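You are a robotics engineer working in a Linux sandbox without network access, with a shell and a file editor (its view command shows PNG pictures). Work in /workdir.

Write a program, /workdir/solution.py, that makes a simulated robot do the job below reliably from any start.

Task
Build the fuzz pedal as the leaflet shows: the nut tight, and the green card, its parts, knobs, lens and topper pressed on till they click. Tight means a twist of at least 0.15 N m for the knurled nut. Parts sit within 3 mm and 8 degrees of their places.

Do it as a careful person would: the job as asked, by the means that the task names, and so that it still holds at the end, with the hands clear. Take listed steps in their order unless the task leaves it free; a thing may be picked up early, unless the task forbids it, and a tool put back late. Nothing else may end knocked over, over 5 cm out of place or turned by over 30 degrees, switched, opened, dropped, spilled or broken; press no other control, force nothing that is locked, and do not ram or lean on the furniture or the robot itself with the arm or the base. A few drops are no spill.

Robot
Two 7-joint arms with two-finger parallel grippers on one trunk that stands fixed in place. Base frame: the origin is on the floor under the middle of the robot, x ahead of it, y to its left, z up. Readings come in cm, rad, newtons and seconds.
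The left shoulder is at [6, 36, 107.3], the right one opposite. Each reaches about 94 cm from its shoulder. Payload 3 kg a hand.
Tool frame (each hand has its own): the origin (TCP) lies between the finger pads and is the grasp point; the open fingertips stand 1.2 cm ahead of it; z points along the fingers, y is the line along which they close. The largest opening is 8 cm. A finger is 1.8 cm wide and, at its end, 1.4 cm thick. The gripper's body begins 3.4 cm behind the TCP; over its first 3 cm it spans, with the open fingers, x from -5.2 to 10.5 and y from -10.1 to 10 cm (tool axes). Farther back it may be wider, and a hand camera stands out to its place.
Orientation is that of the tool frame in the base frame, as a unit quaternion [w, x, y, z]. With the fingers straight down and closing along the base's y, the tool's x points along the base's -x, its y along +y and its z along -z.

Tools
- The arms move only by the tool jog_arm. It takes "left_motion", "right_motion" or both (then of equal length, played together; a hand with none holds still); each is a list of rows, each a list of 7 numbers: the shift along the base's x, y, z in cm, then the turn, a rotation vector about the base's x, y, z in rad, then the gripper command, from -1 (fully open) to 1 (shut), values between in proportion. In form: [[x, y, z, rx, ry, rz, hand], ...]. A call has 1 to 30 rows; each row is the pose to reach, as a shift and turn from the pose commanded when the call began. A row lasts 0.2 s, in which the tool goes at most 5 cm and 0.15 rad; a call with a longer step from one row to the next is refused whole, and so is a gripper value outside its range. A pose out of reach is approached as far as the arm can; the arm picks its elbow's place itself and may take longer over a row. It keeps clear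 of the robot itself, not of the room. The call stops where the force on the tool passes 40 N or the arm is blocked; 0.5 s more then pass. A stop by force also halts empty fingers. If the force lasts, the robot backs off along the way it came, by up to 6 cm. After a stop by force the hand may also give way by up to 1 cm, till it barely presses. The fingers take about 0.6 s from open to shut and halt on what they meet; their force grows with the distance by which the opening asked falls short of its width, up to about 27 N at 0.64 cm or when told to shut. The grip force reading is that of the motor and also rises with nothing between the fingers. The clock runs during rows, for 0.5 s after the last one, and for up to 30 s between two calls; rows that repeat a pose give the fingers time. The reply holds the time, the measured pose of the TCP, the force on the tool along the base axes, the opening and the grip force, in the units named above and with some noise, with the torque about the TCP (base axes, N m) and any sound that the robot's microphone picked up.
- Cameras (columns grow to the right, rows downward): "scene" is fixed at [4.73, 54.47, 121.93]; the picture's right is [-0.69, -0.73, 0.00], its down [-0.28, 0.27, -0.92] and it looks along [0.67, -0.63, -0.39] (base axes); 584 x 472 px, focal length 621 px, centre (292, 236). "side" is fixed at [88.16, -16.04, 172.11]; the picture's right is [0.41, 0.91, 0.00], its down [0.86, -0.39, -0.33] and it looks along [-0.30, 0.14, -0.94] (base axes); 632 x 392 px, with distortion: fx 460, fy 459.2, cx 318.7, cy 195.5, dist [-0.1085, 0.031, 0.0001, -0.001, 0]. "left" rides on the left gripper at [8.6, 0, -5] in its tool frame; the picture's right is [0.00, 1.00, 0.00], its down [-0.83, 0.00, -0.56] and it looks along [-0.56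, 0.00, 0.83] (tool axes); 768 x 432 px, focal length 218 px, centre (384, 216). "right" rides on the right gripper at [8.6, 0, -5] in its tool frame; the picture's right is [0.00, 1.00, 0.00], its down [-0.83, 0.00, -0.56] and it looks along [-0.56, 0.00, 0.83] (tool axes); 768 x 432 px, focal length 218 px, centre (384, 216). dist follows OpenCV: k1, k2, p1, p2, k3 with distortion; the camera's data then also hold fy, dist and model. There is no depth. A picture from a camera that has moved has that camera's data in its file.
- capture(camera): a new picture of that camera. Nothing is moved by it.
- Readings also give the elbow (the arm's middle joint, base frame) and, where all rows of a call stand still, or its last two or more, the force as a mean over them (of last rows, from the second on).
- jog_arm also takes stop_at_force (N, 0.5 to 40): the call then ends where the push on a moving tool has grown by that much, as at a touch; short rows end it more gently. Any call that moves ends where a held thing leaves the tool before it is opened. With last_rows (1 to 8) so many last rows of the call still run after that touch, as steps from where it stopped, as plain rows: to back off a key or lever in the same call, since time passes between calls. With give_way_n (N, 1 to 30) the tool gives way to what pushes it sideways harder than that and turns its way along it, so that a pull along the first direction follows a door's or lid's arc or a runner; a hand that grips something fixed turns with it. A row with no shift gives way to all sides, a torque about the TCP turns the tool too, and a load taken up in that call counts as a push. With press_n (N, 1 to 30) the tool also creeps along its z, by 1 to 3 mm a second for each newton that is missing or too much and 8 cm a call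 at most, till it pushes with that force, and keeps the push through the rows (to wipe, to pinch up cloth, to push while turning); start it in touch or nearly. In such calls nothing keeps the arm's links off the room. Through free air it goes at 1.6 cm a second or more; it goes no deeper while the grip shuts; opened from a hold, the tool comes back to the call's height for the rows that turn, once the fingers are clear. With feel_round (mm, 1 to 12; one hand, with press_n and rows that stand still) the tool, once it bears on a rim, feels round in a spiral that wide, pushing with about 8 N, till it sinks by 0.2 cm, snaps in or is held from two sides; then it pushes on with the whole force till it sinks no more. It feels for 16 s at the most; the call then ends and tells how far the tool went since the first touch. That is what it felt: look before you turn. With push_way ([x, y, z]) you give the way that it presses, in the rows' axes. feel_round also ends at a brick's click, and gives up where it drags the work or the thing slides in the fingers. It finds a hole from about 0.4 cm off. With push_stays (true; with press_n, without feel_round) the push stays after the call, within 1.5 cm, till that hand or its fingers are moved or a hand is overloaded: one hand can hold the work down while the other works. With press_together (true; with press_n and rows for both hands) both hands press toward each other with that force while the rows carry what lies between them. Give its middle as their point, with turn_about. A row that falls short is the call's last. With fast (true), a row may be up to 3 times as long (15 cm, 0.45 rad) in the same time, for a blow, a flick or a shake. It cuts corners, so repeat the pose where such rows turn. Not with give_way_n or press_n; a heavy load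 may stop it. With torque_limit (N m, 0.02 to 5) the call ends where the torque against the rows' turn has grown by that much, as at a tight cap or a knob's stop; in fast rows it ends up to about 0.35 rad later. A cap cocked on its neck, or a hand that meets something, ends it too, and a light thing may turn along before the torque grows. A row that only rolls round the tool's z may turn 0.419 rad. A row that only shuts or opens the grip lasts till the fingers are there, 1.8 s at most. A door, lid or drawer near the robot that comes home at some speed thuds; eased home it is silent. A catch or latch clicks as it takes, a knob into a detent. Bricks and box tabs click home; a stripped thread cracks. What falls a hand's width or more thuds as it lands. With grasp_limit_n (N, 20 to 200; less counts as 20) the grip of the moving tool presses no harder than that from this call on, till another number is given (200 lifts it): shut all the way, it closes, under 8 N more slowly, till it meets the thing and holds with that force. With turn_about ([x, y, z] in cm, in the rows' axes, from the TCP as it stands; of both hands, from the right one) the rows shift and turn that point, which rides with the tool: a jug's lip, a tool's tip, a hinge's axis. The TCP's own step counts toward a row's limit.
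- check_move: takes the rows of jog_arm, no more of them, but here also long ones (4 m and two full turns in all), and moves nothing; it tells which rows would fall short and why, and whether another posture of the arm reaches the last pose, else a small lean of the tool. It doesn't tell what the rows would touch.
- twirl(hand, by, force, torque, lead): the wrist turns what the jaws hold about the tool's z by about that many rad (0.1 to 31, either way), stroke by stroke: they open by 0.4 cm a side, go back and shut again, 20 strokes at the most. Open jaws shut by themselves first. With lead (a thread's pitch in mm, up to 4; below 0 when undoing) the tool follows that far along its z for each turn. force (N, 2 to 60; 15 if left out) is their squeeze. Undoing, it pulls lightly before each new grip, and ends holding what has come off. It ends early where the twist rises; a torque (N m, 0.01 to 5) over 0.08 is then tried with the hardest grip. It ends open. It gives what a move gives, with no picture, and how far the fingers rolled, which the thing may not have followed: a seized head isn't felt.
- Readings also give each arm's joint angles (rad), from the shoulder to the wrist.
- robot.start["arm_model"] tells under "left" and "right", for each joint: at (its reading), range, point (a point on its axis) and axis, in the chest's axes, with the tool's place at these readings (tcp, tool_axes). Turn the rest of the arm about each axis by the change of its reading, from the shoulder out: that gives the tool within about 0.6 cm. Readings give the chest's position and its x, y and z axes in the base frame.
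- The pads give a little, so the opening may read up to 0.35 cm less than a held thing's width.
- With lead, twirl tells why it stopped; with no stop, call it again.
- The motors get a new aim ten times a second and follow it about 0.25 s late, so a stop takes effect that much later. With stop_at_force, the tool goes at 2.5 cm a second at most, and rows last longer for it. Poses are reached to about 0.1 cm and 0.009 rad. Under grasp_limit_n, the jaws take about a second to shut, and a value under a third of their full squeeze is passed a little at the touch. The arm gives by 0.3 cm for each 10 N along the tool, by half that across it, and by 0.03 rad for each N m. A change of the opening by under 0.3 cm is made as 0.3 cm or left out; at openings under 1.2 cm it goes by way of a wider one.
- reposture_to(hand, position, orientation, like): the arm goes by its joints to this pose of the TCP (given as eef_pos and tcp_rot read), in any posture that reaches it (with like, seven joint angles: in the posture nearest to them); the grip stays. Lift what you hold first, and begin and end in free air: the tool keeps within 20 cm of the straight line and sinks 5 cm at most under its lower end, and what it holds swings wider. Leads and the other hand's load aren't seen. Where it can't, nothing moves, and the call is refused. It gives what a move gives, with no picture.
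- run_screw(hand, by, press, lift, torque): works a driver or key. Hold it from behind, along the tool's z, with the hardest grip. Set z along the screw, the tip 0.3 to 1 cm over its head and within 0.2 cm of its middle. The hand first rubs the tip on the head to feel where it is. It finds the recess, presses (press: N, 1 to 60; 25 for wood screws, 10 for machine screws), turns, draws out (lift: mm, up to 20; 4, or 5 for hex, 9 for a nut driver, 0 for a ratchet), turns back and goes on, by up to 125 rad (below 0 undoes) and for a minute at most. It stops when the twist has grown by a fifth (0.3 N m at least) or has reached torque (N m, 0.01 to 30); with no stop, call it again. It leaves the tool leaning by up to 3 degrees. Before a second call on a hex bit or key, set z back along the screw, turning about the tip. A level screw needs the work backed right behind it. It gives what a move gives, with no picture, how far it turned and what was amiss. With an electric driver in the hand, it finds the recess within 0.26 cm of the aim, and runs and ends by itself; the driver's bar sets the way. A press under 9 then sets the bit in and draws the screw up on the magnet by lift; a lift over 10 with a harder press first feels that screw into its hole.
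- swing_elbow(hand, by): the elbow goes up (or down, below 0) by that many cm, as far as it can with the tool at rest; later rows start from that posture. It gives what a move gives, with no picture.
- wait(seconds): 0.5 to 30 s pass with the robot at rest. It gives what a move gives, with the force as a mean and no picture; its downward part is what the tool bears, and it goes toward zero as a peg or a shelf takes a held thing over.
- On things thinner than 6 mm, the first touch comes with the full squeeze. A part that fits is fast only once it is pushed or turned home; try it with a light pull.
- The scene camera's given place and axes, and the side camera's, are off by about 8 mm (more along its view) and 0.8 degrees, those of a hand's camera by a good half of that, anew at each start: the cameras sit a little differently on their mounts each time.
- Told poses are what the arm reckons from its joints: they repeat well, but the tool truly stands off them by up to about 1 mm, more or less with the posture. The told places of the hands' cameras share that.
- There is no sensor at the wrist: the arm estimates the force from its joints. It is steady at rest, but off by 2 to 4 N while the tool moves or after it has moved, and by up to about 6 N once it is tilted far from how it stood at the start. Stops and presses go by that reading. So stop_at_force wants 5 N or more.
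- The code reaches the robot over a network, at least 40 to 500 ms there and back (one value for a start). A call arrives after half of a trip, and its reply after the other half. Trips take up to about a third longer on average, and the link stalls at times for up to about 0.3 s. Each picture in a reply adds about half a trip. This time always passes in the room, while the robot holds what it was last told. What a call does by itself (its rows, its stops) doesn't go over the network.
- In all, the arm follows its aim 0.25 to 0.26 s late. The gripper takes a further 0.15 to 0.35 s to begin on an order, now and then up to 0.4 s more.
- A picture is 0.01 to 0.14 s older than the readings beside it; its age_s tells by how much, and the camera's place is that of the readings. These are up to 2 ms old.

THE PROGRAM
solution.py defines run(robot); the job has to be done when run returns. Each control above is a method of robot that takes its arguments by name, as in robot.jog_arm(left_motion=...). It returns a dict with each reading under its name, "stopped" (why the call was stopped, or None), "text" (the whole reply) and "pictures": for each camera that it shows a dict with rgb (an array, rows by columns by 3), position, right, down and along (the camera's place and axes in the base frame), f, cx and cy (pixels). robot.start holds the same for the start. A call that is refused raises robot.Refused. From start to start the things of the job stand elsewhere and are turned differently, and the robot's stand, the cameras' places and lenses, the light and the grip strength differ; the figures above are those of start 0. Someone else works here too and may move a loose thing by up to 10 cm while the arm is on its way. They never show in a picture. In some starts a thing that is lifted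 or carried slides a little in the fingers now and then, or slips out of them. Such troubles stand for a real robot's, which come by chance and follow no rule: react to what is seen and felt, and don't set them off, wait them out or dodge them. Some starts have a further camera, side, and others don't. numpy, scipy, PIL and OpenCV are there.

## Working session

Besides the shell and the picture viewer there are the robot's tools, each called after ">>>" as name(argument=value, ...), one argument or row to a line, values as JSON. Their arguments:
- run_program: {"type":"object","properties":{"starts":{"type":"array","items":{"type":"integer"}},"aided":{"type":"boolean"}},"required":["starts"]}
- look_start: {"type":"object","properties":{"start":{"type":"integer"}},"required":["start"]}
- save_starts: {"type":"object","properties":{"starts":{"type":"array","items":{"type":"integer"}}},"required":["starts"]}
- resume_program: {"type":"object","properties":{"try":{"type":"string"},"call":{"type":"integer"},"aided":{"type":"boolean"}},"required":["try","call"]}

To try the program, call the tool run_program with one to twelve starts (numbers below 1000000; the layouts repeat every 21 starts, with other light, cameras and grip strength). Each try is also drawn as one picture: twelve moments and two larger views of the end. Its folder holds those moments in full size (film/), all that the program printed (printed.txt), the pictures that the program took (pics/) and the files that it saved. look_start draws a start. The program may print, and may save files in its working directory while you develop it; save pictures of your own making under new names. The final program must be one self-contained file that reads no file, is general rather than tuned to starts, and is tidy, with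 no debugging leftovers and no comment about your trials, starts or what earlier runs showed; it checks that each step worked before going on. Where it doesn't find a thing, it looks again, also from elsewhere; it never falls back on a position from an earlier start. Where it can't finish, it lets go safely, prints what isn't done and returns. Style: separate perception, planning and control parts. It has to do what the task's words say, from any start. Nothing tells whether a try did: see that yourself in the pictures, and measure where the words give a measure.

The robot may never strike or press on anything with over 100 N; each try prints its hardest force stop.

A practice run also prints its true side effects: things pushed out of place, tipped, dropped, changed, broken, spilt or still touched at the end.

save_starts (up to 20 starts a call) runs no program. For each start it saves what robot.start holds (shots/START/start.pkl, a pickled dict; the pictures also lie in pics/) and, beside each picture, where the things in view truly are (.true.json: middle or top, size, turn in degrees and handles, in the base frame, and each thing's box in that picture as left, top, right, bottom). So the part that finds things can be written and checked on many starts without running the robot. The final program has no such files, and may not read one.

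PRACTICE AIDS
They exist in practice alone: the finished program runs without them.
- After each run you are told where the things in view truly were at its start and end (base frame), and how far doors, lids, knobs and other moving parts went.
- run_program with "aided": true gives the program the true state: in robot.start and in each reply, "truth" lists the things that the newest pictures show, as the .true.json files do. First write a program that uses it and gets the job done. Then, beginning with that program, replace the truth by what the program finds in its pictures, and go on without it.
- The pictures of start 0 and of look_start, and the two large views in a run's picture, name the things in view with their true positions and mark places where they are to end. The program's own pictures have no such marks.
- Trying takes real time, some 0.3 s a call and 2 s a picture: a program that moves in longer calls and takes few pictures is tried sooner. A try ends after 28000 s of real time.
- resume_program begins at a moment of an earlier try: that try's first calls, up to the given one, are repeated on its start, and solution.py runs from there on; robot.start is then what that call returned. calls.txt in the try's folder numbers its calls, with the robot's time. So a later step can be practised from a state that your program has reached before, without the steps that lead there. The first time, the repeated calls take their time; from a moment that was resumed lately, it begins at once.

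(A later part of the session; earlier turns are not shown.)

```bash
cd /workdir; cat src/45_match.py src/50_bench.py
```

```text
class Thing:
    """A part as it was last seen."""

    def __init__(self, kind, pose, score=0.0):
        self.kind, self.pose, self.score = kind, pose, score
        self.views, self.failures, self.sank, self.clicked = [], [], False, False


def resting_turns(kind):
    """The ways a small part may lie on a level top."""
    def around(rot, span):
        return [spin(yaw) @ rot for yaw in range(0, span, 15)]

    if not kind.round:
        two_faced = kind.blank or kind.either_way_up
        turns = [rot for roll in range(0, 180 if two_faced else 360, 90) for rot in around(spin(roll, X), 360 if kind.keyed else 180)]
        return turns + [rot for end in (90, -90)[:1 + kind.keyed] for rot in around(spin(end, Y), 180 if two_faced else 360)]
    turns = around(np.eye(3), 360) if kind.keyed else [np.eye(3)]
    if not kind.either_way_up:
        turns.append(spin(180, X))
    if kind.size[2] > 0.4 * kind.size[0]:
        turns += [rot for roll in ((0, 90, 180, 270) if kind.keyed else (0,))
                  for rot in around(spin(90, Y) @ spin(roll), 180 if kind.either_way_up else 360)]
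    return turns


def levelled(kind, rot):
    """The turn into which a part falls from this one when it is let go on a level top."""
    axis = 2 if kind.round else np.abs(rot[2]).argmax()
    now = rot[:, axis]
    if kind.round and abs(now[2]) < np.cos(np.arctan2(kind.size[0], kind.size[2])):
        then = unit(now * [1, 1, 0])
    else:
        then = Z * np.sign(now[2])
    return turn(unit(np.cross(now, then) + 1e-12) * np.radians(angle_between(now, then))) @ rot


def settle(kind, rot, places, ground):
    """The height of a turned part's middle at each place, and whether a step would prop it up there."""
    skin = kind.skin @ rot.T
    skin = skin[skin[:, 2] < skin[:, 2].min() + 1.3]
    skin = skin[np.argsort(skin[:, 2])][::1 + len(skin) // 150]
    inset = skin[:, :2] * (1 - 0.17 / np.maximum(np.linalg.norm(skin[:, :2], axis=1, keepdims=True), 0.17))
    under = ground.at(places[:, None, :2] + inset)
    heights = (under - skin[:, 2]).max(1)
    above = heights[:, None] + skin[:, 2]
    touching = above - under < 0.25
    step = np.where(touching, under, 0).max(1) - np.where(touching, under, np.inf).min(1)
    beside = (ground.at(places[:, None, :2] + 1.15 * skin[:, :2]) > above).any(1)
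    return heights, (step > 0.25) | (beside & (above[:, 0] - under[:, 0] < 0.1))


def likeness(kind, turns, middles, views, blockers=(), soft=False):
    """Scores poses of a part by the edges and colours in some views; middles holds a row of positions for each turn."""
    turns = np.array(turns)
    anchors = middles[:, middles.shape[1] // 2][:, None]
    sums = {}

    def turned(vectors):
        return vectors @ turns.transpose(0, 2, 1)

    def in_sight(view, points):
        flat = points.reshape(-1, 3)
        hidden = ~view.sees(flat)
        for shape, pose in blockers:
            hidden |= shape.hides(pose.local(view.eye.pos), pose.local(flat), -0.12)
        return ~hidden.reshape(points.shape[:2])

    def gather(name, image, uv, weights, moves, directions=None):
        used = np.arange(len(turns))[:, None], np.argsort(-weights, axis=1)[:, :max(1, (weights > 0).sum(1).max())]
        values = pick_pixels(image, uv[used].astype(np.float32)[:, None] + moves[:, :, None])
        weights, weight = weights[used][..., None].astype(np.float32), weights.sum(1, keepdims=True)
        if directions is None:
            total = (values @ weights)[..., 0]
        else:  # edges that run only one way, as along a line, count for less
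            directions = directions[used].astype(np.float32)
            values = values[..., 0] * directions[:, None, :, 0] + values[..., 1] * directions[:, None, :, 1]
            centred = directions - (directions * weights).sum(1, keepdims=True) / (weight[..., None] + 1e-6)
            total = (values @ weights)[..., 0] - 0.6 * np.linalg.norm(values @ (centred * weights), axis=2)
        old = sums.get(name, (0, 0))
        sums[name] = old[0] + total, old[1] + weight

    def mean(name, prior, doubt):
        total, weight = sums.get(name, (0, 0))
        return (total + prior * doubt) / (weight + doubt)

    samples = kind.shape.samples
    points, tangents, first, second = (turned(samples[:, i:i + 3]) for i in (0, 3, 6, 9))
    points = points + anchors
    painted_on = (samples[:, 6:9] == samples[:, 9:12]).all(1)
    stands_out = kind.tint not in ("light", "blue", "black") and len(kind.shape.planes) == 1
    for view in views:
        scale = view.scale(anchors[0, 0])
        trust = min(scale, 20) / 20
        moves = (view.project(middles) - view.project(anchors)).astype(np.float32)
        toward = unit(view.eye.pos - points)
        a, b = (first * toward).sum(2), (second * toward).sum(2)
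        outline = (a > 0) != (b > 0)
        inner = ramp(np.minimum(a, b), 0.1, 0.4) * np.where(painted_on, 1, 0.5) * (samples[:, 12] == 0)
        uv, n = view.edge_normals(points, tangents)
        length = np.linalg.norm(view.project(points + 0.01 * tangents) - uv, axis=2) / (0.01 * scale)
        weights = trust * in_sight(view, points) * np.minimum(length, 1)
        gather("edges", view.soft_edges if soft else view.edges, uv, weights * np.where(outline, 1, inner), moves, doubled(n))
        if stands_out:
            outward = n * np.sign(((uv - view.project(anchors)) * n).sum(2, keepdims=True))
            gather("beyond", view.tint(kind.tint), uv + 2.5 * outward, weights * outline, moves)
        for tint, probes in kind.probes.items():
            spots = turned(probes[:, :3]) + anchors
            facing = ramp((turned(probes[:, 3:]) * unit(view.eye.pos - spots)).sum(2), 0.15, 0.5)
            gather(tint, view.tint(tint), view.project(spots), trust * facing * in_sight(view, spots), moves)
    marks = sum(0.25 * (mean(tint, 0.4, 0.5) - 0.4) for tint in kind.probes if tint != kind.tint)
    colour = mean(kind.tint, 0.0, 0.5)
    return mean("edges", 0.0, 6.0) * (0.4 + 0.6 * colour) + 0.4 * (colour - 1) - 0.4 * mean("beyond", 0.0, 1.0) + marks


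def score_pose(kind, pose, views, blockers=()):
    return float(likeness(kind, [pose.rot], pose.pos[None, None], views, blockers)[0, 0])


def leaning_turns(kind, flat, downhill):
    """The ways a part may lean on a step: with a face on the step's edge, or with an edge of its own on the table."""
    along, turns = np.cross(Z, downhill), []
    for rot in flat:
        own = max((np.cross(Z, way) for way in (*rot.T, *-rot.T) if abs(way[2]) < 0.1), key=lambda hinge: hinge @ along)
        hinges = [along] + [own] * int(own @ along < 0.98 and not (kind.round and abs(rot[2, 2]) > 0.9))
        turns += [spin(degrees, hinge) @ rot for hinge in hinges for degrees in (18, 33, 48)]
    return turns


def match_part(kind, flat, leaning, near, radius, views, ground, blockers):
    """The pose near a point in which a part best explains the views: in one of the flat turns, or leaning."""
    places, found = np.asarray(near) * [1, 1, 0] + grid(radius, max(0.14, radius / 7)), []
    for turns, leans in ((flat, False), (leaning, True)):
        starts = []
        for batch in (turns[first:first + 60] for first in range(0, len(turns), 60)):
            heights, propped = map(np.array, zip(*(settle(kind, rot, places, ground) for rot in batch)))
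            middles = places + heights[..., None] * Z
            scores = likeness(kind, batch, middles, views, blockers, soft=True) - (leans & ~propped)
            starts += [(row.max(), Pose(spots[row.argmax()], rot)) for row, spots, rot in zip(scores, middles, batch)]
        starts.sort(key=lambda start: -start[0])
        play = (0.2, 0.2, 0.15, 10, 10, 10) if leans else (0.2, 0.2, 0.04, 0, 0, 10)
        for pose in (pose for score, pose in starts[:5] if score > starts[0][0] - 0.25):
            if kind.radius < 2:
                pose = best_nearby(kind, pose, views, blockers)
            pose, _ = fit(kind.shape, pose, views, play, (2, 2) if kind.radius < 2 else (5, 4, 3, 2, 2), blockers=blockers)
            found.append(Thing(kind, pose, score_pose(kind, pose, views, blockers) - 0.04 * leans))
    return max(found, key=lambda thing: thing.score)


def best_nearby(kind, pose, views, blockers):
    turns, places = [spin(by) @ pose.rot for by in (0, -5, 5)], pose.pos + grid(0.15, 0.07)
    scores = likeness(kind, turns, np.tile(places, (len(turns), 1, 1)), views, blockers)
    turned, place = np.unravel_index(scores.argmax(), scores.shape)
    return Pose(places[place], turns[turned])


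def read_pointer(pose, views):
    """A knob's pose, set right by the end that is best in view: its top has a white line, its underside a dark bore."""
    flip, spokes = Pose(rot=spin(180, X)), np.stack([circle(d, sides=72) for d in np.linspace(0.7, 1.4, 6)], 1)
    facing, end, view = max(((unit(view.eye.pos - pose.pos) @ end.rot[:, 2] * view.sees(end(lifted(circle(1.6), POINTER_Z))).all(),
                              end, view) for end in (pose, pose @ flip) for view in views), key=lambda face: face[0])

    def brightness(spots):
        points = np.concatenate([spots, np.full((*spots.shape[:-1], 1), POINTER_Z)], -1)
        return pick_pixels(view.image, view.project(end(points))).min(-1)

    rays = brightness(spokes).mean(1)
    lines = rays - np.maximum(np.roll(rays, 9), np.roll(rays, -9))
    if facing < 0.4 or lines.max() < 0.1:
        return end @ flip if facing >= 0.4 and brightness(circle(0.2)).mean() < 0.7 * np.median(rays) else pose
    end = end @ Pose(rot=spin(5 * lines.argmax()))
    middle, along, across = end.pos, np.linspace(0.27, 0.75, 16), np.linspace(-0.4, 0.4, 41)
    for _ in range(3):
        strips = brightness(np.stack(np.meshgrid(along, across, indexing="ij"), -1))
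        level = 0.7 * np.percentile(strips, 25, axis=1, keepdims=True) + 0.3 * strips.max(1, keepdims=True)
        weights = np.maximum(strips - level, 1e-9)
        slope, offset = np.polyfit(along, weights @ across / weights.sum(1), 1)
        end = end @ Pose(offset * Y, turn(np.arctan(slope) * Z))
    return Pose(middle, end.rot)


def still_there(thing, view):
    """Whether a picture shows a part about where it was last seen."""
    pose, met = fit(thing.kind.shape, thing.pose, [view], (0.15, 0.15, 0.05, 3, 3, 5))
    return met > 0.5 or score_pose(thing.kind, pose, [view]) > min(0.05, thing.score - 0.3)


def measure_load(kind, held, view):
    """How a part lies in the fingers: as it was taken, unless the picture clearly shows that it has slid."""
    def slid(by):
        return fit(kind.shape, view.hand @ held.shifted(by), [view], (0.2, 0.01, 0.2, 0, 0, 0), (4, 3, 2, 2), view.hand.rot)

    stayed, met = slid(np.zeros(3))
    pose, better = max(map(slid, grid(0.5, 0.35, (X, Z))), key=lambda result: result[1])
    seen = view.hand.inverse() @ (pose if better > met + 0.15 else stayed)
    return seen if np.linalg.norm(seen.pos - held.pos) > 0.25 and max(met, better) > 0.45 else held
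def top_view(views, image_of, points):
    """The weighted mean, over the views that see them, of some picture's values at points; and the weight."""
    total, weight = np.zeros((2, *points.shape[:-1]), np.float32)
    for view in views:
        uv = view.project(points)
        trust = pick_pixels(view.clear, uv) * (15 / np.linalg.norm(points - view.eye.pos, axis=-1)) ** 3
        total += trust * pick_pixels(image_of(view), uv)
        weight += trust
    return total / (weight + 1e-3), weight


def ring_cue(views, points, kind):
    """How well the edges at each point, at the height of a standing tube's top, form that top's rings."""
    samples = kind.shape.samples
    samples = samples[(samples[:, 2] > kind.half - 0.01) & (samples[:, 12] == 0)][::2]
    total, weight = np.zeros((2, *points.shape[:-1]), np.float32)
    for view in views:
        trust = view.sees(points) * (15 / np.linalg.norm(points - view.eye.pos, axis=-1)) ** 3
        near = trust > 0.2
        for sample in samples:
            uv, n = view.edge_normals(points[near] + sample[:3] * [1, 1, 0], sample[3:6])
            total[near] += trust[near] * (pick_pixels(view.soft_edges, uv) * doubled(n)).sum(1)
        weight += trust * near * len(samples)
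    return total / (weight + 0.1)


def peaks(values, floor, apart):
    """Rows and columns of the local maxima above a floor, the highest first."""
    size = 2 * apart + 1
    found = np.argwhere((values >= cv2.dilate(values, np.ones((size, size), np.uint8))) & (values > floor))
    kept = []
    for cell in found[np.argsort(-values[tuple(found.T)])]:
        if all(np.abs(cell - other).max() > apart for other in kept):
            kept.append(cell)
    return kept


def find_mat(views):
    """The blue mat's pose and how well it matched, from views taken high above the bench."""
    step, best = 0.5, (-np.inf, None)
    ticks = np.arange(-60, 60, step)
    plane = np.stack(np.broadcast_arrays(ticks[:, None], ticks[None, :], 0.0), -1)
    for yaw in range(-20, 21, 4):
        points = Pose([60, 0, MAT_Z], spin(yaw))(plane)
        blue, weight = top_view(views, lambda view: view.tint("blue"), points)
        votes = (blue - 0.35) * (weight > 0.005)
        inner, outer = (cv2.boxFilter(votes, -1, tuple(int(n) | 1 for n in size[::-1] / step), normalize=False,
                                      borderType=cv2.BORDER_CONSTANT) for size in (MAT_SIZE, MAT_SIZE + 4))
        score = (inner - 2 * (outer - inner)) * step ** 2 / MAT_SIZE.prod()
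        if score.max() > best[0]:
            best = score.max(), Pose(points[np.unravel_index(score.argmax(), score.shape)], spin(yaw))
    return fit(MAT, best[1], views, (1, 1, 0, 0, 0, 3), (8, 6, 4, 3))[0], best[0]


class Bench:
    """What is known to stand where."""

    def __init__(self, mat):
        self.mat = self.pedal = mat
        self.loose, self.fitted = [], []

    def solids(self, but=None):
        """Shape and pose of everything known."""
        return ([(MAT, self.mat), (NEST, self.pedal)] + [(t.kind.shape, self.pedal @ t.pose) for t in self.fitted]
                + [(t.kind.shape, t.pose) for t in self.loose if t is not but])

    def large_solids(self, kind):
        """What a part of this kind may stand on or hide behind."""
        return ([(MAT, self.mat), (NEST, self.pedal)] + [(t.kind.shape, self.pedal @ t.pose) for t in self.fitted]
                + [(t.kind.shape, t.pose) for t in self.loose if t.kind.radius > 5 and t.kind is not kind])

    def relief(self, solids, centre, reach, cell=0.05):
        relief = Relief(centre, reach, cell)
        for shape, pose in solids:
            relief.add(shape, pose)
        return relief

    def missing(self, kind):
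        return kind.count - sum(thing.kind is kind for thing in self.loose + self.fitted)

    def locate_pedal(self, views, play=0.3):
        """Measures the pedal anew by whatever of it is built; returns the share of its edges that were met."""
        shape = Shape().joined(NEST, Pose())
        for thing in self.fitted:
            shape.joined(thing.kind.shape, thing.pose, edges=thing.kind.radius > 5)
        blockers = [(t.kind.shape, t.pose) for t in self.loose if np.linalg.norm(t.pose.pos - self.pedal.pos) < 15]
        pose, met = fit(shape, self.pedal, views, (play, play, 0.03, 0.1, 0.1, 5 * play), (5, 4, 3, 2, 2), blockers=blockers)
        if met > 0.3:
            self.pedal = Pose([*pose.pos[:2], MAT_Z], spin(pose.yaw))
        return met

    def match(self, kind, near, views, radius=0.7, turns=None):
        """Looks for a part round a point."""
        views = [view for view in views if view.sees(np.array([[*near[:2], MAT_Z + 0.5]]))[0]]
        views = sorted(views, key=lambda view: np.linalg.norm(view.eye.pos - near))[:4]
        if not views:
            return Thing(kind, Pose(near), -1.0)
        solids = self.large_solids(kind)
        offset, flat, leaning = self.mat.local(near)[:2], turns or resting_turns(kind), []
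        if turns is None and np.all(np.abs(offset) < MAT_SIZE / 2 + kind.radius + radius / 2):
            for axis in np.flatnonzero(np.abs(offset) > MAT_SIZE / 2 - 0.3 - radius):
                leaning += leaning_turns(kind, flat, self.mat.rot[:, axis] * np.sign(offset[axis]))
        return match_part(kind, flat, leaning, near, radius, views, self.relief(solids, near, kind.radius + radius + 1), solids)

    def recognise(self, thing, views, seat):
        """The part as the views show it near its last known pose, or on its seat; what does not show is kept."""
        kind, solids = thing.kind, self.large_solids(thing.kind)
        starts = [(thing.pose, (0.15, 0.15, 0.02, 0, 0, 5))]
        if np.linalg.norm(self.pedal.local(thing.pose.pos)[:2] - seat.place) < 0.8:
            rot = levelled(kind, thing.pose.rot)
            starts = [(Pose(self.pedal(seat.pose(height).pos), rot), (0.1, 0.1, 0.1, 2, 2, 5))
                      for height in (seat.rest, seat.entry, seat.home or seat.rest)]
        poses = [fit(kind.shape, pose, views, play, blockers=solids)[0] for pose, play in starts]
        found = [Thing(kind, pose, score_pose(kind, pose, views, solids) + 0.03 + 0.15 * thing.sank) for pose in poses]
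        turns = [spin(thing.pose.yaw + half + more) for half in (0, 180) for more in range(-12, 13, 3)] if kind.radius > 5 else None
        best = max(found + [self.match(kind, thing.pose.pos, views, 0.8, turns)], key=lambda seen: seen.score)
        pose = Pose(best.pose.pos, kind.twin(best.pose.rot, thing.pose.rot))
        return Thing(kind, read_pointer(pose, views) if kind.name == "knob" else pose, best.score)

    def search_area(self):
        """Points over the part of the bench where the kit may lie, each a little above what it would lie on."""
        step = 0.2
        plane = self.mat(np.stack(np.broadcast_arrays(np.arange(-13.6, 15.1, step)[:, None],
                                                      np.arange(-44, 48, step)[None, :], 0.0), -1))
        plane[..., 2] = self.relief(self.large_solids(None), self.mat.pos, np.array([30, 55]), step).at(plane)
        return plane

    def find_large(self, kind, views):
        """The card or the cover, found as the largest patch of its colour."""
        points = self.search_area()
        points[..., 2] = MAT_Z + max(1.0, kind.size[2])
        patch = top_view(views, lambda view: view.tint(kind.tint), points)[0] > 0.6
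        patch = cv2.morphologyEx(patch.astype(np.uint8), cv2.MORPH_CLOSE, np.ones((5, 5), np.uint8))
        count, labels, stats, _ = cv2.connectedComponentsWithStats(patch)
        found = [Thing(kind, self.mat, -1.0)]
        for index in np.argsort(-stats[1:, cv2.CC_STAT_AREA])[:2] + 1:
            if stats[index, cv2.CC_STAT_AREA] > 300:
                middle, sides, angle = cv2.minAreaRect(points[labels == index][:, :2].astype(np.float32))
                yaw = angle + 90 * (sides[1] > sides[0])
                turns = [spin(yaw + half + more) for half in (0, 180) for more in range(-6, 7, 3)]
                found.append(self.match(kind, np.array([*middle, MAT_Z]), views, 1.4, turns))
        return max(found, key=lambda thing: thing.score)

    def sightings(self, kinds, views):
        """Every likely part of these kinds in the views, the likeliest first."""
        points = self.search_area() + 0.7 * Z
        speckle, weight = top_view(views, lambda view: view.speckle, points)
        free = weight > 0.1
        for pose, size in [(t.pose, t.kind.size) for t in self.loose]:
            free &= (np.abs(pose.local(points)) > size / 2 + 0.2)[..., :2 if pose.tilt < 45 else 3].any(-1)
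        found = []
        for kind in kinds:
            tint = top_view(views, lambda view: view.tint("navy" if "navy" in kind.probes else kind.tint), points)[0]
            spread = 1.5 * min(kind.size[:2].prod() ** 0.5, 2.6)
            cues = [0.3 * (blur(tint, spread) - blur(tint, 2.2 * spread)), blur(speckle * ramp(tint, 0.1, 0.5), spread)]
            if kind.round and kind.either_way_up:
                cues.append(0.3 * ring_cue(views, points + (kind.size[2] - 0.7) * Z, kind))
            places = []
            for cue in cues:
                for cell in peaks(cue * free, 0.02, 4)[:2 * kind.count + 6]:
                    if all(np.linalg.norm(points[tuple(cell)] - other) > 0.45 for other in places):
                        places.append(points[tuple(cell)])
            found += [self.match(kind, place, views, 0.8 if kind.radius < 2 else 1.4) for place in places]
        return sorted(found, key=lambda thing: -thing.score)

    def take_stock(self, views, kinds, least=0.15, refuted=()):
        """Adds the parts of these kinds that the views show and that are not yet accounted for."""
        kinds = [kind for kind in kinds if self.missing(kind) > 0]
        for kind in kinds:
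            if kind.radius > 5:
                thing = self.find_large(kind, views)
                if thing.score > least:
                    self.loose.append(thing)
        small = [kind for kind in kinds if kind.radius < 5]
        for thing in self.sightings(small, views) if small else ():
            taken = [t.pose.pos for t in [*self.loose, *refuted]] + [self.pedal(t.pose.pos) for t in self.fitted]
            if thing.score > least and self.missing(thing.kind) > 0 and all(
                    np.linalg.norm(thing.pose.pos - other) > 0.85 for other in taken):
                self.loose.append(thing)
```

```bash
cd /workdir; cat src/60_room.py src/65_moves.py src/70_control.py
```

```text
# ---------------------------------------------------------------------------
# Planning. An aim is a pose of the hand: x, y, z, yaw and pitch.
# ---------------------------------------------------------------------------

def tool_pose(aim):
    return Pose(aim[:3], tool_axes(*aim[3:]))


def raised(aim, by):
    return aim + [0, 0, by, 0, 0]


def steps_along(way, shift, degrees):
    """Aims along a way, its first one left out, that lie no more than a shift and a turn apart."""
    aims = []
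    for a, b in zip(way, way[1:]):
        count = np.ceil(max(np.linalg.norm(b[:3] - a[:3]) / shift, np.linalg.norm(b[3:] - a[3:]) / degrees, 1))
        aims += list(np.linspace(a, b, int(count) + 1)[1:])
    return aims


def strain(side, aim):
    """How hard an aim is on an arm: nought in the middle of its range, infinite beyond its ends."""
    axis = tool_axes(*aim[3:])[:, 2]
    wrist = aim[:3] - 20.7 * axis - SHOULDERS[side]
    along = wrist @ axis
    stretch = np.hypot(np.linalg.norm(wrist - along * axis) - 8.8, along)
    twist = abs(aim[3] - heading(aim[:3] - SHOULDERS[side]) - (18 if side == "right" else -18)) / 148
    if stretch > 70.5 or twist > 1:
        return np.inf
    wrist -= 8.8 * unit(wrist - along * axis)
    out = np.linalg.norm(wrist[:2])
    forearm = np.arctan2(-wrist[2], out) + np.arccos((stretch ** 2 + 478) / (78.6 * stretch)) + 0.21
    bent_back = np.degrees(forearm - np.arctan2(-axis[2], axis[:2] @ wrist[:2] / out))
    return np.inf if bent_back > 26 else max(0.0, stretch - 66) / 5 + twist ** 4 + max(0.0, bent_back - 5) / 25


def windings(side, aim):
    """The aim with each yaw, a full turn apart, at which the arm reaches it; and the strain."""
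    aims = [np.array([*aim[:3], wrap(aim[3]) + more, aim[4]]) for more in (-360, 0, 360) if abs(wrap(aim[3]) + more) < 230]
    return [(aim, cost) for aim in aims if (cost := strain(side, aim)) < np.inf]


@lru_cache(maxsize=64)
def finger_sweep(*openings):
    return np.vstack([points for opening in openings for points in both_fingers(FINGER_SKIN, opening)])


class Room:
    """The space that is free for the hand. The fingers may reach into the one part that is being handled."""

    FINGER_MARGINS, BODY_MARGINS, PRICES = (0.28, 0.16, 0.04), (0.8, 0.4, 0.2), (0.0, 0.4, 1.2)
    GAP = 0.1

    def __init__(self, bench, thing=None):
        self.mat, self.known = bench.mat, {}
        reach = np.array([19, 52])
        self.fine = bench.relief(bench.solids(but=thing), self.mat.pos, reach, 0.04)
        self.others = bench.relief(bench.solids(but=thing), self.mat.pos, reach, 0.2)
        self.coarse = bench.relief(bench.solids(), self.mat.pos, reach, 0.2)
        self.for_fingers = [self.fine.widened(margin) for margin in self.FINGER_MARGINS]
        self.for_body = [self.coarse.widened(margin) for margin in self.BODY_MARGINS]
        self.back = BACK_X
        if thing:
            self.back = max(BACK_X, self.mat.local(thing.pose(thing.kind.skin))[:, 0].max() + 0.2)

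    def backdrop(self, points):
        """A bound on the height of what stands behind the mat: the leaflet, and other things to its left."""
        x, y, _ = self.mat.local(points).T
        slope = TABLE_Z + 2.75 * (x - self.back)
        return np.minimum(np.where(y < 11, slope, (x > BACK_X + 2) * np.maximum(slope - 11, TABLE_Z + 8)), TABLE_Z + 30)

    def floors(self, aim, *openings):
        """For each width of margin, the lowest height of the aim at which the hand is clear at these openings."""
        key = (*np.round(aim[:2], 2), round(wrap(aim[3]), 1), round(aim[4], 1), *np.round(openings, 2))
            tool = Pose([*aim[:2], 0], tool_axes(*aim[3:]))
            fingers, body = tool(finger_sweep(*key[4:])), tool(BODY_SKIN)
            floors = np.maximum(self.fine.lifts(fingers, self.for_fingers), self.coarse.lifts(body, self.for_body))
            both = np.vstack([fingers[::2], body])
            if self.mat.local(both)[:, 0].max() > BACK_X - 0.5:
                floors = np.maximum(floors, [(self.backdrop(both + margin * self.mat.rot[:, 0]) - both[:, 2]).max()
                                             for margin in self.FINGER_MARGINS])
            self.known[key] = floors + self.GAP

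    def price(self, aim, *openings):
        """What the tightness of an aim costs; infinite if the hand has no room."""
        return next((price for price, floor in zip(self.PRICES, self.floors(aim, *openings)) if floor < aim[2] + 1e-3), np.inf)

    def route(self, start, end, opening, load=()):
        """A way between two aims that leads over everything, with a load given as points in the tool's frame."""
        points = np.vstack([finger_sweep(round(opening, 1))[::3], BODY_SKIN, np.reshape(load, (-1, 3))])
        heights, ways = np.maximum(self.others.widened(1.0), MAT_Z + (1.2 if len(load) else 3.8)), []
        for limit in (np.inf, 2.0, -5.0):  # drawing back first lets the hand turn away from the leaflet
            drawn = [aim - np.append(self.mat.rot[:, 0], [0, 0]) * max(self.mat.local(aim[:3])[0] - limit, 0) for aim in (start, end)]
            way, cruise = [start, *drawn, end], 0.0
            for aim in [start] + steps_along(way, 1.2, 5.0):
                swept = Pose([*aim[:2], 0], tool_axes(*aim[3:]))(points)
                under = np.maximum(self.others.at(swept, heights), self.backdrop(swept + 0.3 * self.mat.rot[:, 0]))
                cruise = max(cruise, (under - swept[:, 2]).max() + 1.0)
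            way = [start] + [raised(aim, max(0, cruise - aim[2])) for aim in way] + [end]
            length = np.linalg.norm(np.diff(np.array(way)[:, :3], axis=0), axis=1).sum()
            ways.append((length + 2 * cruise, [b for a, b in zip(way, way[1:]) if np.abs(b - a).max() > 1e-6] or [end]))
        return min(ways, key=lambda way: way[0])[1]

    @cached_property
    def elbow_room(self):
        """For each cell, how far it lies from anything that is not bare mat."""
        bare = np.abs(self.others.heights - MAT_Z) < 0.05
        return cv2.distanceTransform(bare.astype(np.uint8), cv2.DIST_L2, 5) * self.others.cell
PAD_HALF, PAD_FROM, PAD_TO, PAD_AIM = 0.87, -0.55, 1.15, 0.45
LEVEL_PITCHES = (0, -10, 10, -20, 20, -27, -32)
OFFSETS = (0, -0.1, 0.1, -0.2, 0.2, -0.35, 0.35, -0.5, 0.5, -0.75, 0.75)
STEEP_PITCHES = (-32, -25, -15, 35, 45, 51)


def closing_yaws(thing, square):
    """Yaws at which the hand may close on a part, each with the angle by which the pads miss its faces."""
    kind, rot = thing.kind, thing.pose.rot
    if kind.round and abs(rot[2, 2]) > 0.99:
        return [(wrap(kind.keyed * thing.pose.yaw + yaw), 0.0) for yaw in range(0, 360, 15)]
    normals = [rot[:, 2], unit(np.cross(rot[:, 2], Z))] if kind.round else list(rot.T)
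    normals = [normal for normal in normals if abs(normal[2]) < 0.6]
    yaws = [heading(normal) + side for normal in normals for side in (-90, 90)]
    yaws += [] if square else range(-180, 180, 15)
    return [(wrap(yaw), min(90 - abs(angle_between(tool_axes(yaw)[:, 1], normal) - 90) for normal in normals)) for yaw in yaws]


class Grip:
    """A way to take a part; contacts holds, for each pad, the points of the part that it may meet."""

    def __init__(self, thing, aim, width, opening, contacts, price):
        self.thing, self.aim, self.width, self.opening, self.contacts, self.price = thing, aim, width, opening, contacts, price
        self.release = max(width + 0.45, 1.3)
        tool = tool_pose(aim)
        self.held = tool.inverse() @ thing.pose
        self.depth = min(np.min([PAD_HALF - np.abs(x), PAD_TO - z, z - PAD_FROM], axis=0).max()
                         for x, _, z in (tool.local(points).T for points in contacts))
        off_middle = np.linalg.norm(self.held.pos - PAD_AIM * Z)
        self.cost = price + 4 * max(0, 0.6 - self.depth) + 0.6 * off_middle if self.depth > 0.12 else np.inf

    def higher(self, by):
        return Grip(self.thing, raised(self.aim, by), self.width, self.opening, self.contacts, self.price) if by > 0 else self

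    def putting(self, middle, yaw, pitch):
        """The aim that brings the part's middle to a point."""
        return np.array([*(middle - tool_axes(yaw, pitch) @ self.held.pos), yaw, pitch])


class Move:
    """Taking a part and putting it on a seat, or else on the mat; outcome is where it should then be."""

    def __init__(self, cost, side, grip, pick, put, outcome, seat=None):
        self.cost, self.side, self.grip, self.pick, self.put = cost, side, grip, pick, put
        self.outcome, self.seat = outcome, seat

    def resembles(self, other):
        return self.side == other.side and np.all(np.abs(self.pick - other.pick) < [0.6, 0.6, 0.25, 10, 6])


class Planner:
    """Finds the moves that bring a loose part on toward its seat."""

    EASY = 3.0

    def __init__(self, bench, thing, seat, side):
        self.room, self.pedal, self.thing, self.seat = Room(bench, thing), bench.pedal, thing, seat
        self.changes = {other: 0.0 if other == side else 0.4 for other in SHOULDERS}

    def moves(self):
        """The best first: on to the seat or a step toward upright, unless shifting the part first does better."""
        direct = self.onward(self.thing)[:20]
        best = direct[0].cost if direct else np.inf
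        yield from (move for move in direct if move.cost < self.EASY)
        later = [(move.cost, move) for move in direct if move.cost >= self.EASY]
        for move in self.shifts():
            after = min((step.cost for step in self.onward(Thing(self.thing.kind, move.outcome))), default=np.inf)
            if after < min(best - 1, self.EASY):
                yield move
            else:
                later.append((after + 1, move))
        yield from (move for _, move in sorted(later, key=lambda pair: pair[0]))

    def onward(self, thing):
        kind, rot = thing.kind, thing.pose.rot
        if degrees_apart(rot, levelled(kind, rot)) > 7:
            return []
        return self.fits(thing) if kind.uprightness(rot) > 0.9 else self.quarter_turns(thing)

    def grips(self, thing, pitches, offsets, square=True):
        """The grips for which there is room, with the pads shifted along the hand's heading by each of the offsets."""
        skin = thing.pose(thing.kind.skin)
        for yaw, missed in closing_yaws(thing, square):
            across, ahead = skin @ tool_axes(yaw)[:, 1], -tool_axes(yaw)[:, 0]
            width = np.ptp(across)
            contacts = skin[across > across.max() - 0.06], skin[across < across.min() + 0.06]
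            for pitch, offset in product(pitches, offsets) if width < 7 else ():
                aim = np.array([*(thing.pose.pos + offset * ahead - PAD_AIM * tool_axes(yaw, pitch)[:, 2]), yaw, pitch])
                options, lowest = [], thing.kind.radius + 1.0
                for opening, narrow in ((min(width + 1.1, 8), 0), (max(width + 0.6, 1.3), 0.4)):
                    for floor, price in zip(self.room.floors(aim, width, opening), Room.PRICES):
                        if (lift := max(0, floor - aim[2])) < lowest - 0.04:
                            options.append(Grip(thing, raised(aim, lift), width, opening, contacts, price + narrow + missed / 20))
                            lowest = lift
                    if lowest == 0 or options and options[0].cost < 0.8:
                        break
                if options and (grip := min(options, key=lambda grip: grip.cost)).cost < np.inf:
                    yield grip

    def arms(self, aim):
        return [(side, wound, cost + change) for side, change in self.changes.items() for wound, cost in windings(side, aim)]

    def fits(self, thing):
        """Moves that put an upright part on its seat. The hand leans only where that pays."""
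        offsets, moves = (0, -0.3, 0.3) if thing.kind.round else OFFSETS, []
        for pitch in LEVEL_PITCHES:
            lean, best = 0.06 * abs(pitch), min((move.cost for move in moves), default=np.inf)
            for grip in self.grips(thing, [pitch], offsets) if lean < best + 0.5 else ():
                if grip.cost + lean < best + 0.5 and self.arms(grip.aim):
                    moves += self.seatings(grip, lean)
                    best = min((move.cost for move in moves), default=np.inf)
        return sorted(moves, key=lambda move: move.cost)

    def seatings(self, grip, cost):
        thing, (yaw, pitch) = grip.thing, grip.aim[3:]
        target = self.pedal @ self.seat.pose(self.seat.release)
        if thing.kind.round and not thing.kind.keyed:
            yaws = target.yaw + np.arange(0, 360, 15)
        else:
            yaws = yaw - thing.pose.yaw + target.yaw + np.array([0] if thing.kind.keyed else [0, 180])
        for put_yaw in yaws:
            put = grip.putting(target.pos, put_yaw, pitch)
            lifts = np.maximum(self.room.floors(put, grip.width, grip.release) - put[2], 0)
            price, lift = min((grip.higher(lift).cost + price, lift) for lift, price in zip(lifts, Room.PRICES))
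            final, outcome = grip.higher(lift), Pose(target.pos, spin(put_yaw - yaw) @ thing.pose.rot)
            for side, pick, effort in self.arms(final.aim) if price < np.inf else ():
                for end, more in windings(side, raised(put, lift)):
                    yield Move(cost + price + effort + more + 0.002 * abs(end[3] - pick[3]), side, final, pick, end, outcome, self.seat)

    def quarter_turns(self, thing):
        """Moves that tip a part by a quarter turn toward upright and leave it on the mat."""
        kind, rot, options = thing.kind, levelled(thing.kind, thing.pose.rot), []
        for grip in self.grips(thing, STEEP_PITCHES, np.arange(-10, 11) * 0.1):
            yaw, pitch = grip.aim[3:]
            after = spin(90 if pitch < 0 else -90, tool_axes(yaw)[:, 1]) @ rot
            if kind.uprightness(after) > kind.uprightness(rot) + 0.5:
                options += [(grip, other, after) for other in STEEP_PITCHES if other * pitch < 0]
        return sorted(self.set_downs(thing, options, 3), key=lambda move: move.cost)

    def shifts(self):
        """Moves that leave the part level on a free piece of the mat."""
        thing, options = self.thing, []
        after = levelled(thing.kind, thing.pose.rot)
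        lean = Rotation.from_matrix(after @ thing.pose.rot.T).as_rotvec(degrees=True)
        for grip in self.grips(thing, LEVEL_PITCHES, OFFSETS, square=False):
            grip.cost += 0.02 * abs(grip.aim[4])
            options.append((grip, float(np.clip(round(grip.aim[4] + lean @ tool_axes(grip.aim[3])[:, 1]), -32, 51)), after))
        return self.set_downs(thing, options, 10)

    def set_downs(self, thing, options, choices):
        """Moves on to the mat, from options that each hold a grip, the pitch at the release and the part's turn after it."""
        kind, ranked, tried = thing.kind, [], set()
        for grip, pitch, after in options:
            tool = tool_axes(grip.aim[3], pitch)
            rot = tool @ grip.held.rot
            height, resting = (-(kind.skin @ r[2]).min() for r in (rot, after))
            hand_low = -(np.vstack([FINGER_SKIN, BODY_SKIN]) @ tool[2]).min()
            drop = max(0, hand_low + Room.GAP - height + (tool @ grip.held.pos)[2])
            tipping = np.degrees(np.arctan2(np.ptp(kind.skin @ after.T @ spin(grip.aim[3])[:, 0]) / 2, resting))
            unsteady = degrees_apart(rot, after) / tipping
            if drop < 0.3 and unsteady < 0.6:
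                ranked += [(grip.cost + 3 * drop + 2 * unsteady + effort, side, pick, grip, pitch, after, height + drop, resting)
                           for side, pick, effort in self.arms(grip.aim)]
        for cost, side, pick, grip, pitch, after, height, resting in sorted(ranked, key=lambda option: option[0]):
            if (key := (side, round(pick[3]), pick[4] < 0)) in tried or len(tried) > 5:
                continue
            tried.add(key)
            for more, spot, put in islice(self.spots(side, grip, pick[3], pitch, height), max(2, choices // len(tried))):
                yield Move(cost + more, side, grip, pick, put, Pose(spot + resting * Z, spin(put[3] - pick[3]) @ after))

    def spots(self, side, grip, yaw, pitch, height):
        """Bare spots on the mat where the hand can let go of a part, the roomiest and nearest first."""
        room, thing = self.room, grip.thing
        spots = room.mat([(x, y, 0) for x in np.arange(-7.5, 7, 1.5) for y in np.arange(-30, 31, 1.5)])
        spare = room.others.at(spots, room.elbow_room) - thing.kind.radius
        costs = (0.3 * np.maximum(3.2 - spare, 0) + 0.01 * np.linalg.norm(spots - thing.pose.pos, axis=1)
                 + 0.01 * np.linalg.norm(spots - self.pedal([-6, 0, 0]), axis=1))
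        options = [(cost + 0.002 * abs(by), spot, by) for cost, spot in zip(costs[spare > 0.3], spots[spare > 0.3])
                   for by in range(-180, 181, 30)]
        offered = [(thing.pose.pos, 0)] if pitch == grip.aim[4] == 0 else []
        for cost, spot, by in sorted(options, key=lambda option: option[0]):
            put = grip.putting(spot + (height + 0.01) * Z, yaw + by, pitch)
            if any(by == other and np.linalg.norm(spot - place) < 5 for place, other in offered):
                continue
            if (effort := strain(side, put)) < 0.8 and room.price(put, grip.width, grip.release + 0.4) == 0:
                offered.append((spot, by))
                yield cost + effort, spot, put


def plan_looks(bench, thing, earlier, hand, height):
    """Arms and aims from which a hand camera sees a part well, and from a new side; the best first."""
    room, target, kind, options = Room(bench), thing.pose.pos, thing.kind, []
    telling = thing.pose.rot[:, 2] if kind.name == "knob" and abs(thing.pose.tilt - 90) < 20 else Z
    for yaw, pitch, back in product(range(-180, 180, 30), (25, 5, -15), (2.0, 5.0, 8.0)):
        rot = tool_axes(yaw, pitch)
        aim = np.array([*(target + back * tool_axes(yaw)[:, 0] + height * Z - rot @ CAMERA_MOUNT.pos), yaw, pitch])
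        aim[2] = max(aim[2], room.floors(aim, 8)[0] + 1.0, MAT_Z + 4.0)
        eye = tool_pose(aim)(CAMERA_MOUNT.pos)
        ray = target - eye
        if 5 < angle_between(ray, rot[:, 2]) < 46 and ray @ rot[:, 0] < 0:
            hidden = any(shape.hides(pose.local(eye), pose.local([target + 0.5 * Z]))[0] for shape, pose in bench.large_solids(kind))
            cost = 0.2 * np.linalg.norm(ray) + 2.5 * (1 - abs(unit(ray) @ telling)) + 2 * hidden
            cost += sum(2.5 * np.exp(-(angle_between(ray, target - view.eye.pos) / 35) ** 2) for view in earlier)
            options += [(cost + effort + (0.002 * abs(wound[3] - hand.aim[3]) if side == hand.side else 0.7), side, wound)
                        for side in SHOULDERS for wound, effort in windings(side, aim)]
    return room, [option[1:] for option in sorted(options, key=lambda option: option[0])]


def plan_presses(bench, thing, seat, hand):
    """Arms and aims at which the fingertips bear on a seated part, once it is home, and on nothing else."""
    room, options = Room(bench, thing), []
    spot, opening = thing.kind.press
    top = (bench.pedal @ seat.pose(seat.home))(spot)
    for yaw, shift in product(range(0, 360, 180 if opening else 30), grid(0 if opening else 0.6, 0.15)):
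        aim = np.array([*(top + bench.pedal.rot @ shift + FINGERTIP * Z), bench.pedal.yaw + yaw, 0])
        cost = room.price(aim, opening) + 1.5 * np.linalg.norm(shift)
        options += [(cost + effort + (0.002 * abs(wound[3] - hand.aim[3]) if side == hand.side else 0.5), side, wound)
                    for side in SHOULDERS for wound, effort in windings(side, aim) if cost < np.inf]
    return [option[1:] for option in sorted(options, key=lambda option: option[0])]
# ---------------------------------------------------------------------------
# Control
# ---------------------------------------------------------------------------

EASY_POSTURE = [0.3, -0.2, 0.0, 2.2, 0.0, 1.1, 0.3]


class Mishap(Exception):
    """A move did not go as planned; the step can be tried again."""


class Unfinished(Exception):
    """The job cannot go on."""


class Hand:
    """One arm, steered by aims. It keeps track of the pose last commanded, since all rows count from that."""

    def __init__(self, robot, side):
        self.robot, self.side, self.camera = robot, side, Camera()
        self.opening, self.heard, self.loaded = 8.0, "", False
        self.read(robot.start)
        self.stay(0.0)

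    def read(self, reply):
        w, x, y, z = reply[f"{self.side}_tcp_rot"]
        self.measured = Pose(reply[f"{self.side}_eef_pos"], Rotation.from_quat([x, y, z, w]).as_matrix())
        self.width, self.joints = reply[f"{self.side}_width"], reply[f"{self.side}_joint angles"]
        self.heard += str(reply.get("heard") or "")
        self.loaded &= self.opening == 0 and self.width > 0.2 and "left the tool" not in str(reply.get("stopped"))
        return reply

    def stay(self, about_yaw):
        """Takes the hand to be commanded to where it stands."""
        self.commanded, rot = self.measured, self.measured.rot
        yaw = about_yaw + wrap(heading(rot[:, 1]) - 90 - about_yaw)
        self.aim = np.array([*self.measured.pos, yaw, np.degrees(np.arcsin(rot[2, 0]))])

    def rows(self, aims):
        rows, last = [], np.zeros(3)
        for aim in aims:
            short = Rotation.from_matrix(tool_axes(*aim[3:]) @ self.commanded.rot.T).as_rotvec()
            long = short * (1 - 2 * np.pi / max(np.linalg.norm(short), 1e-9))
            last = long if short.any() and np.linalg.norm(long - last) < np.linalg.norm(short - last) else short
            rows.append([*(aim[:3] - self.commanded.pos).tolist(), *last.tolist(), 1 - float(self.opening) / 4])
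        return {f"{self.side}_motion": rows}

    def reaches(self, way):
        return "fall short" not in self.robot.check_move(**self.rows(steps_along([self.aim, *way], 100, 45)[:30]))["text"]

    def follow(self, aims, rows=22, **options):
        """Runs through some aims, a row each. Returns why the arm was stopped, if it was."""
        for first in range(0, len(aims), rows):
            part = aims[first:first + rows]
            reply = self.read(self.robot.jog_arm(**self.rows(part), **options))
            stopped = reply["stopped"]
            if "out of reach" in reply["text"] and np.linalg.norm(self.measured.pos - part[-1][:3]) > 0.25:
                stopped = stopped or "the arm fell short"
            if stopped:
                nearest = min(part, key=lambda aim: degrees_apart(tool_axes(*aim[3:]), self.measured.rot))
                self.stay(nearest[3])
                return stopped
            self.aim, self.commanded = np.array(part[-1]), tool_pose(part[-1])
        return None

    def travel(self, way, pace=4.2):
        """Goes through free air, coming to rest at each corner of the way."""
        aims = [aim for a, b in zip([self.aim, *way], way) for aim in steps_along([a, b], pace, 7.5) + [b]]
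        if stopped := self.follow(aims + aims[-1:]):
            raise Mishap(stopped)
        if np.linalg.norm(self.measured.pos - self.commanded.pos) > 0.12:
            self.commanded = Pose(self.measured.pos, self.commanded.rot)
        if degrees_apart(self.measured.rot, self.commanded.rot) > 0.8:
            self.commanded = Pose(self.commanded.pos, self.measured.rot)

    def creep(self, aim, pace, force):
        """Goes straight to an aim in short rows, unless a push grows to a force first. Returns whether one did."""
        sent, rot = self.commanded, tool_axes(*aim[3:])
        pace = max(pace, np.linalg.norm(aim[:3] - self.aim[:3]) / 28)
        stopped = self.follow(steps_along([self.aim, aim], pace, 5.0) + [aim], 30, stop_at_force=force)
        if stopped and "as was asked" in stopped and degrees_apart(sent.rot, rot) < 0.1:
            self.aim = np.array([*aim[:2], self.measured.pos[2], *aim[3:]])
            self.commanded = tool_pose(self.aim)
        return bool(stopped)

    def hold_still(self, rows, **options):
        motion = [[0.0] * 6 + [1 - float(self.opening) / 4]] * rows
        return self.read(self.robot.jog_arm(**{f"{self.side}_motion": motion}, **options))

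    def open_to(self, opening):
        self.opening = opening
        self.hold_still(3)

    def feel_round(self, reach):
        """Presses a held part down lightly, feeling round for its way in."""
        self.hold_still(6, press_n=8, feel_round=reach, push_way=[0, 0, -1])
        self.stay(self.aim[3])

    def twirl(self, degrees, torque):
        """Turns a nut down its thread by one stroke. Returns whether the twist has risen to the torque."""
        reply = self.read(self.robot.twirl(hand=self.side, by=float(np.radians(degrees)), force=25, torque=torque, lead=1.0))
        self.stay(self.aim[3] - degrees / 2)
        return "rose to the torque" in str(reply["stopped"])

    def unwind(self, aim):
        """Goes by the joints to a level aim at no yaw, with the elbow straight above the arm's line."""
        with suppress(self.robot.Refused):
            self.read(self.robot.reposture_to(hand=self.side, position=aim[:3].tolist(), orientation=[0, 0, 1, 0],
                                              like=EASY_POSTURE))
            self.stay(0.0)

    def look(self):
        return View(self.robot.capture(camera=self.side)["pictures"][self.side], self.camera, self.measured, self.width)
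```

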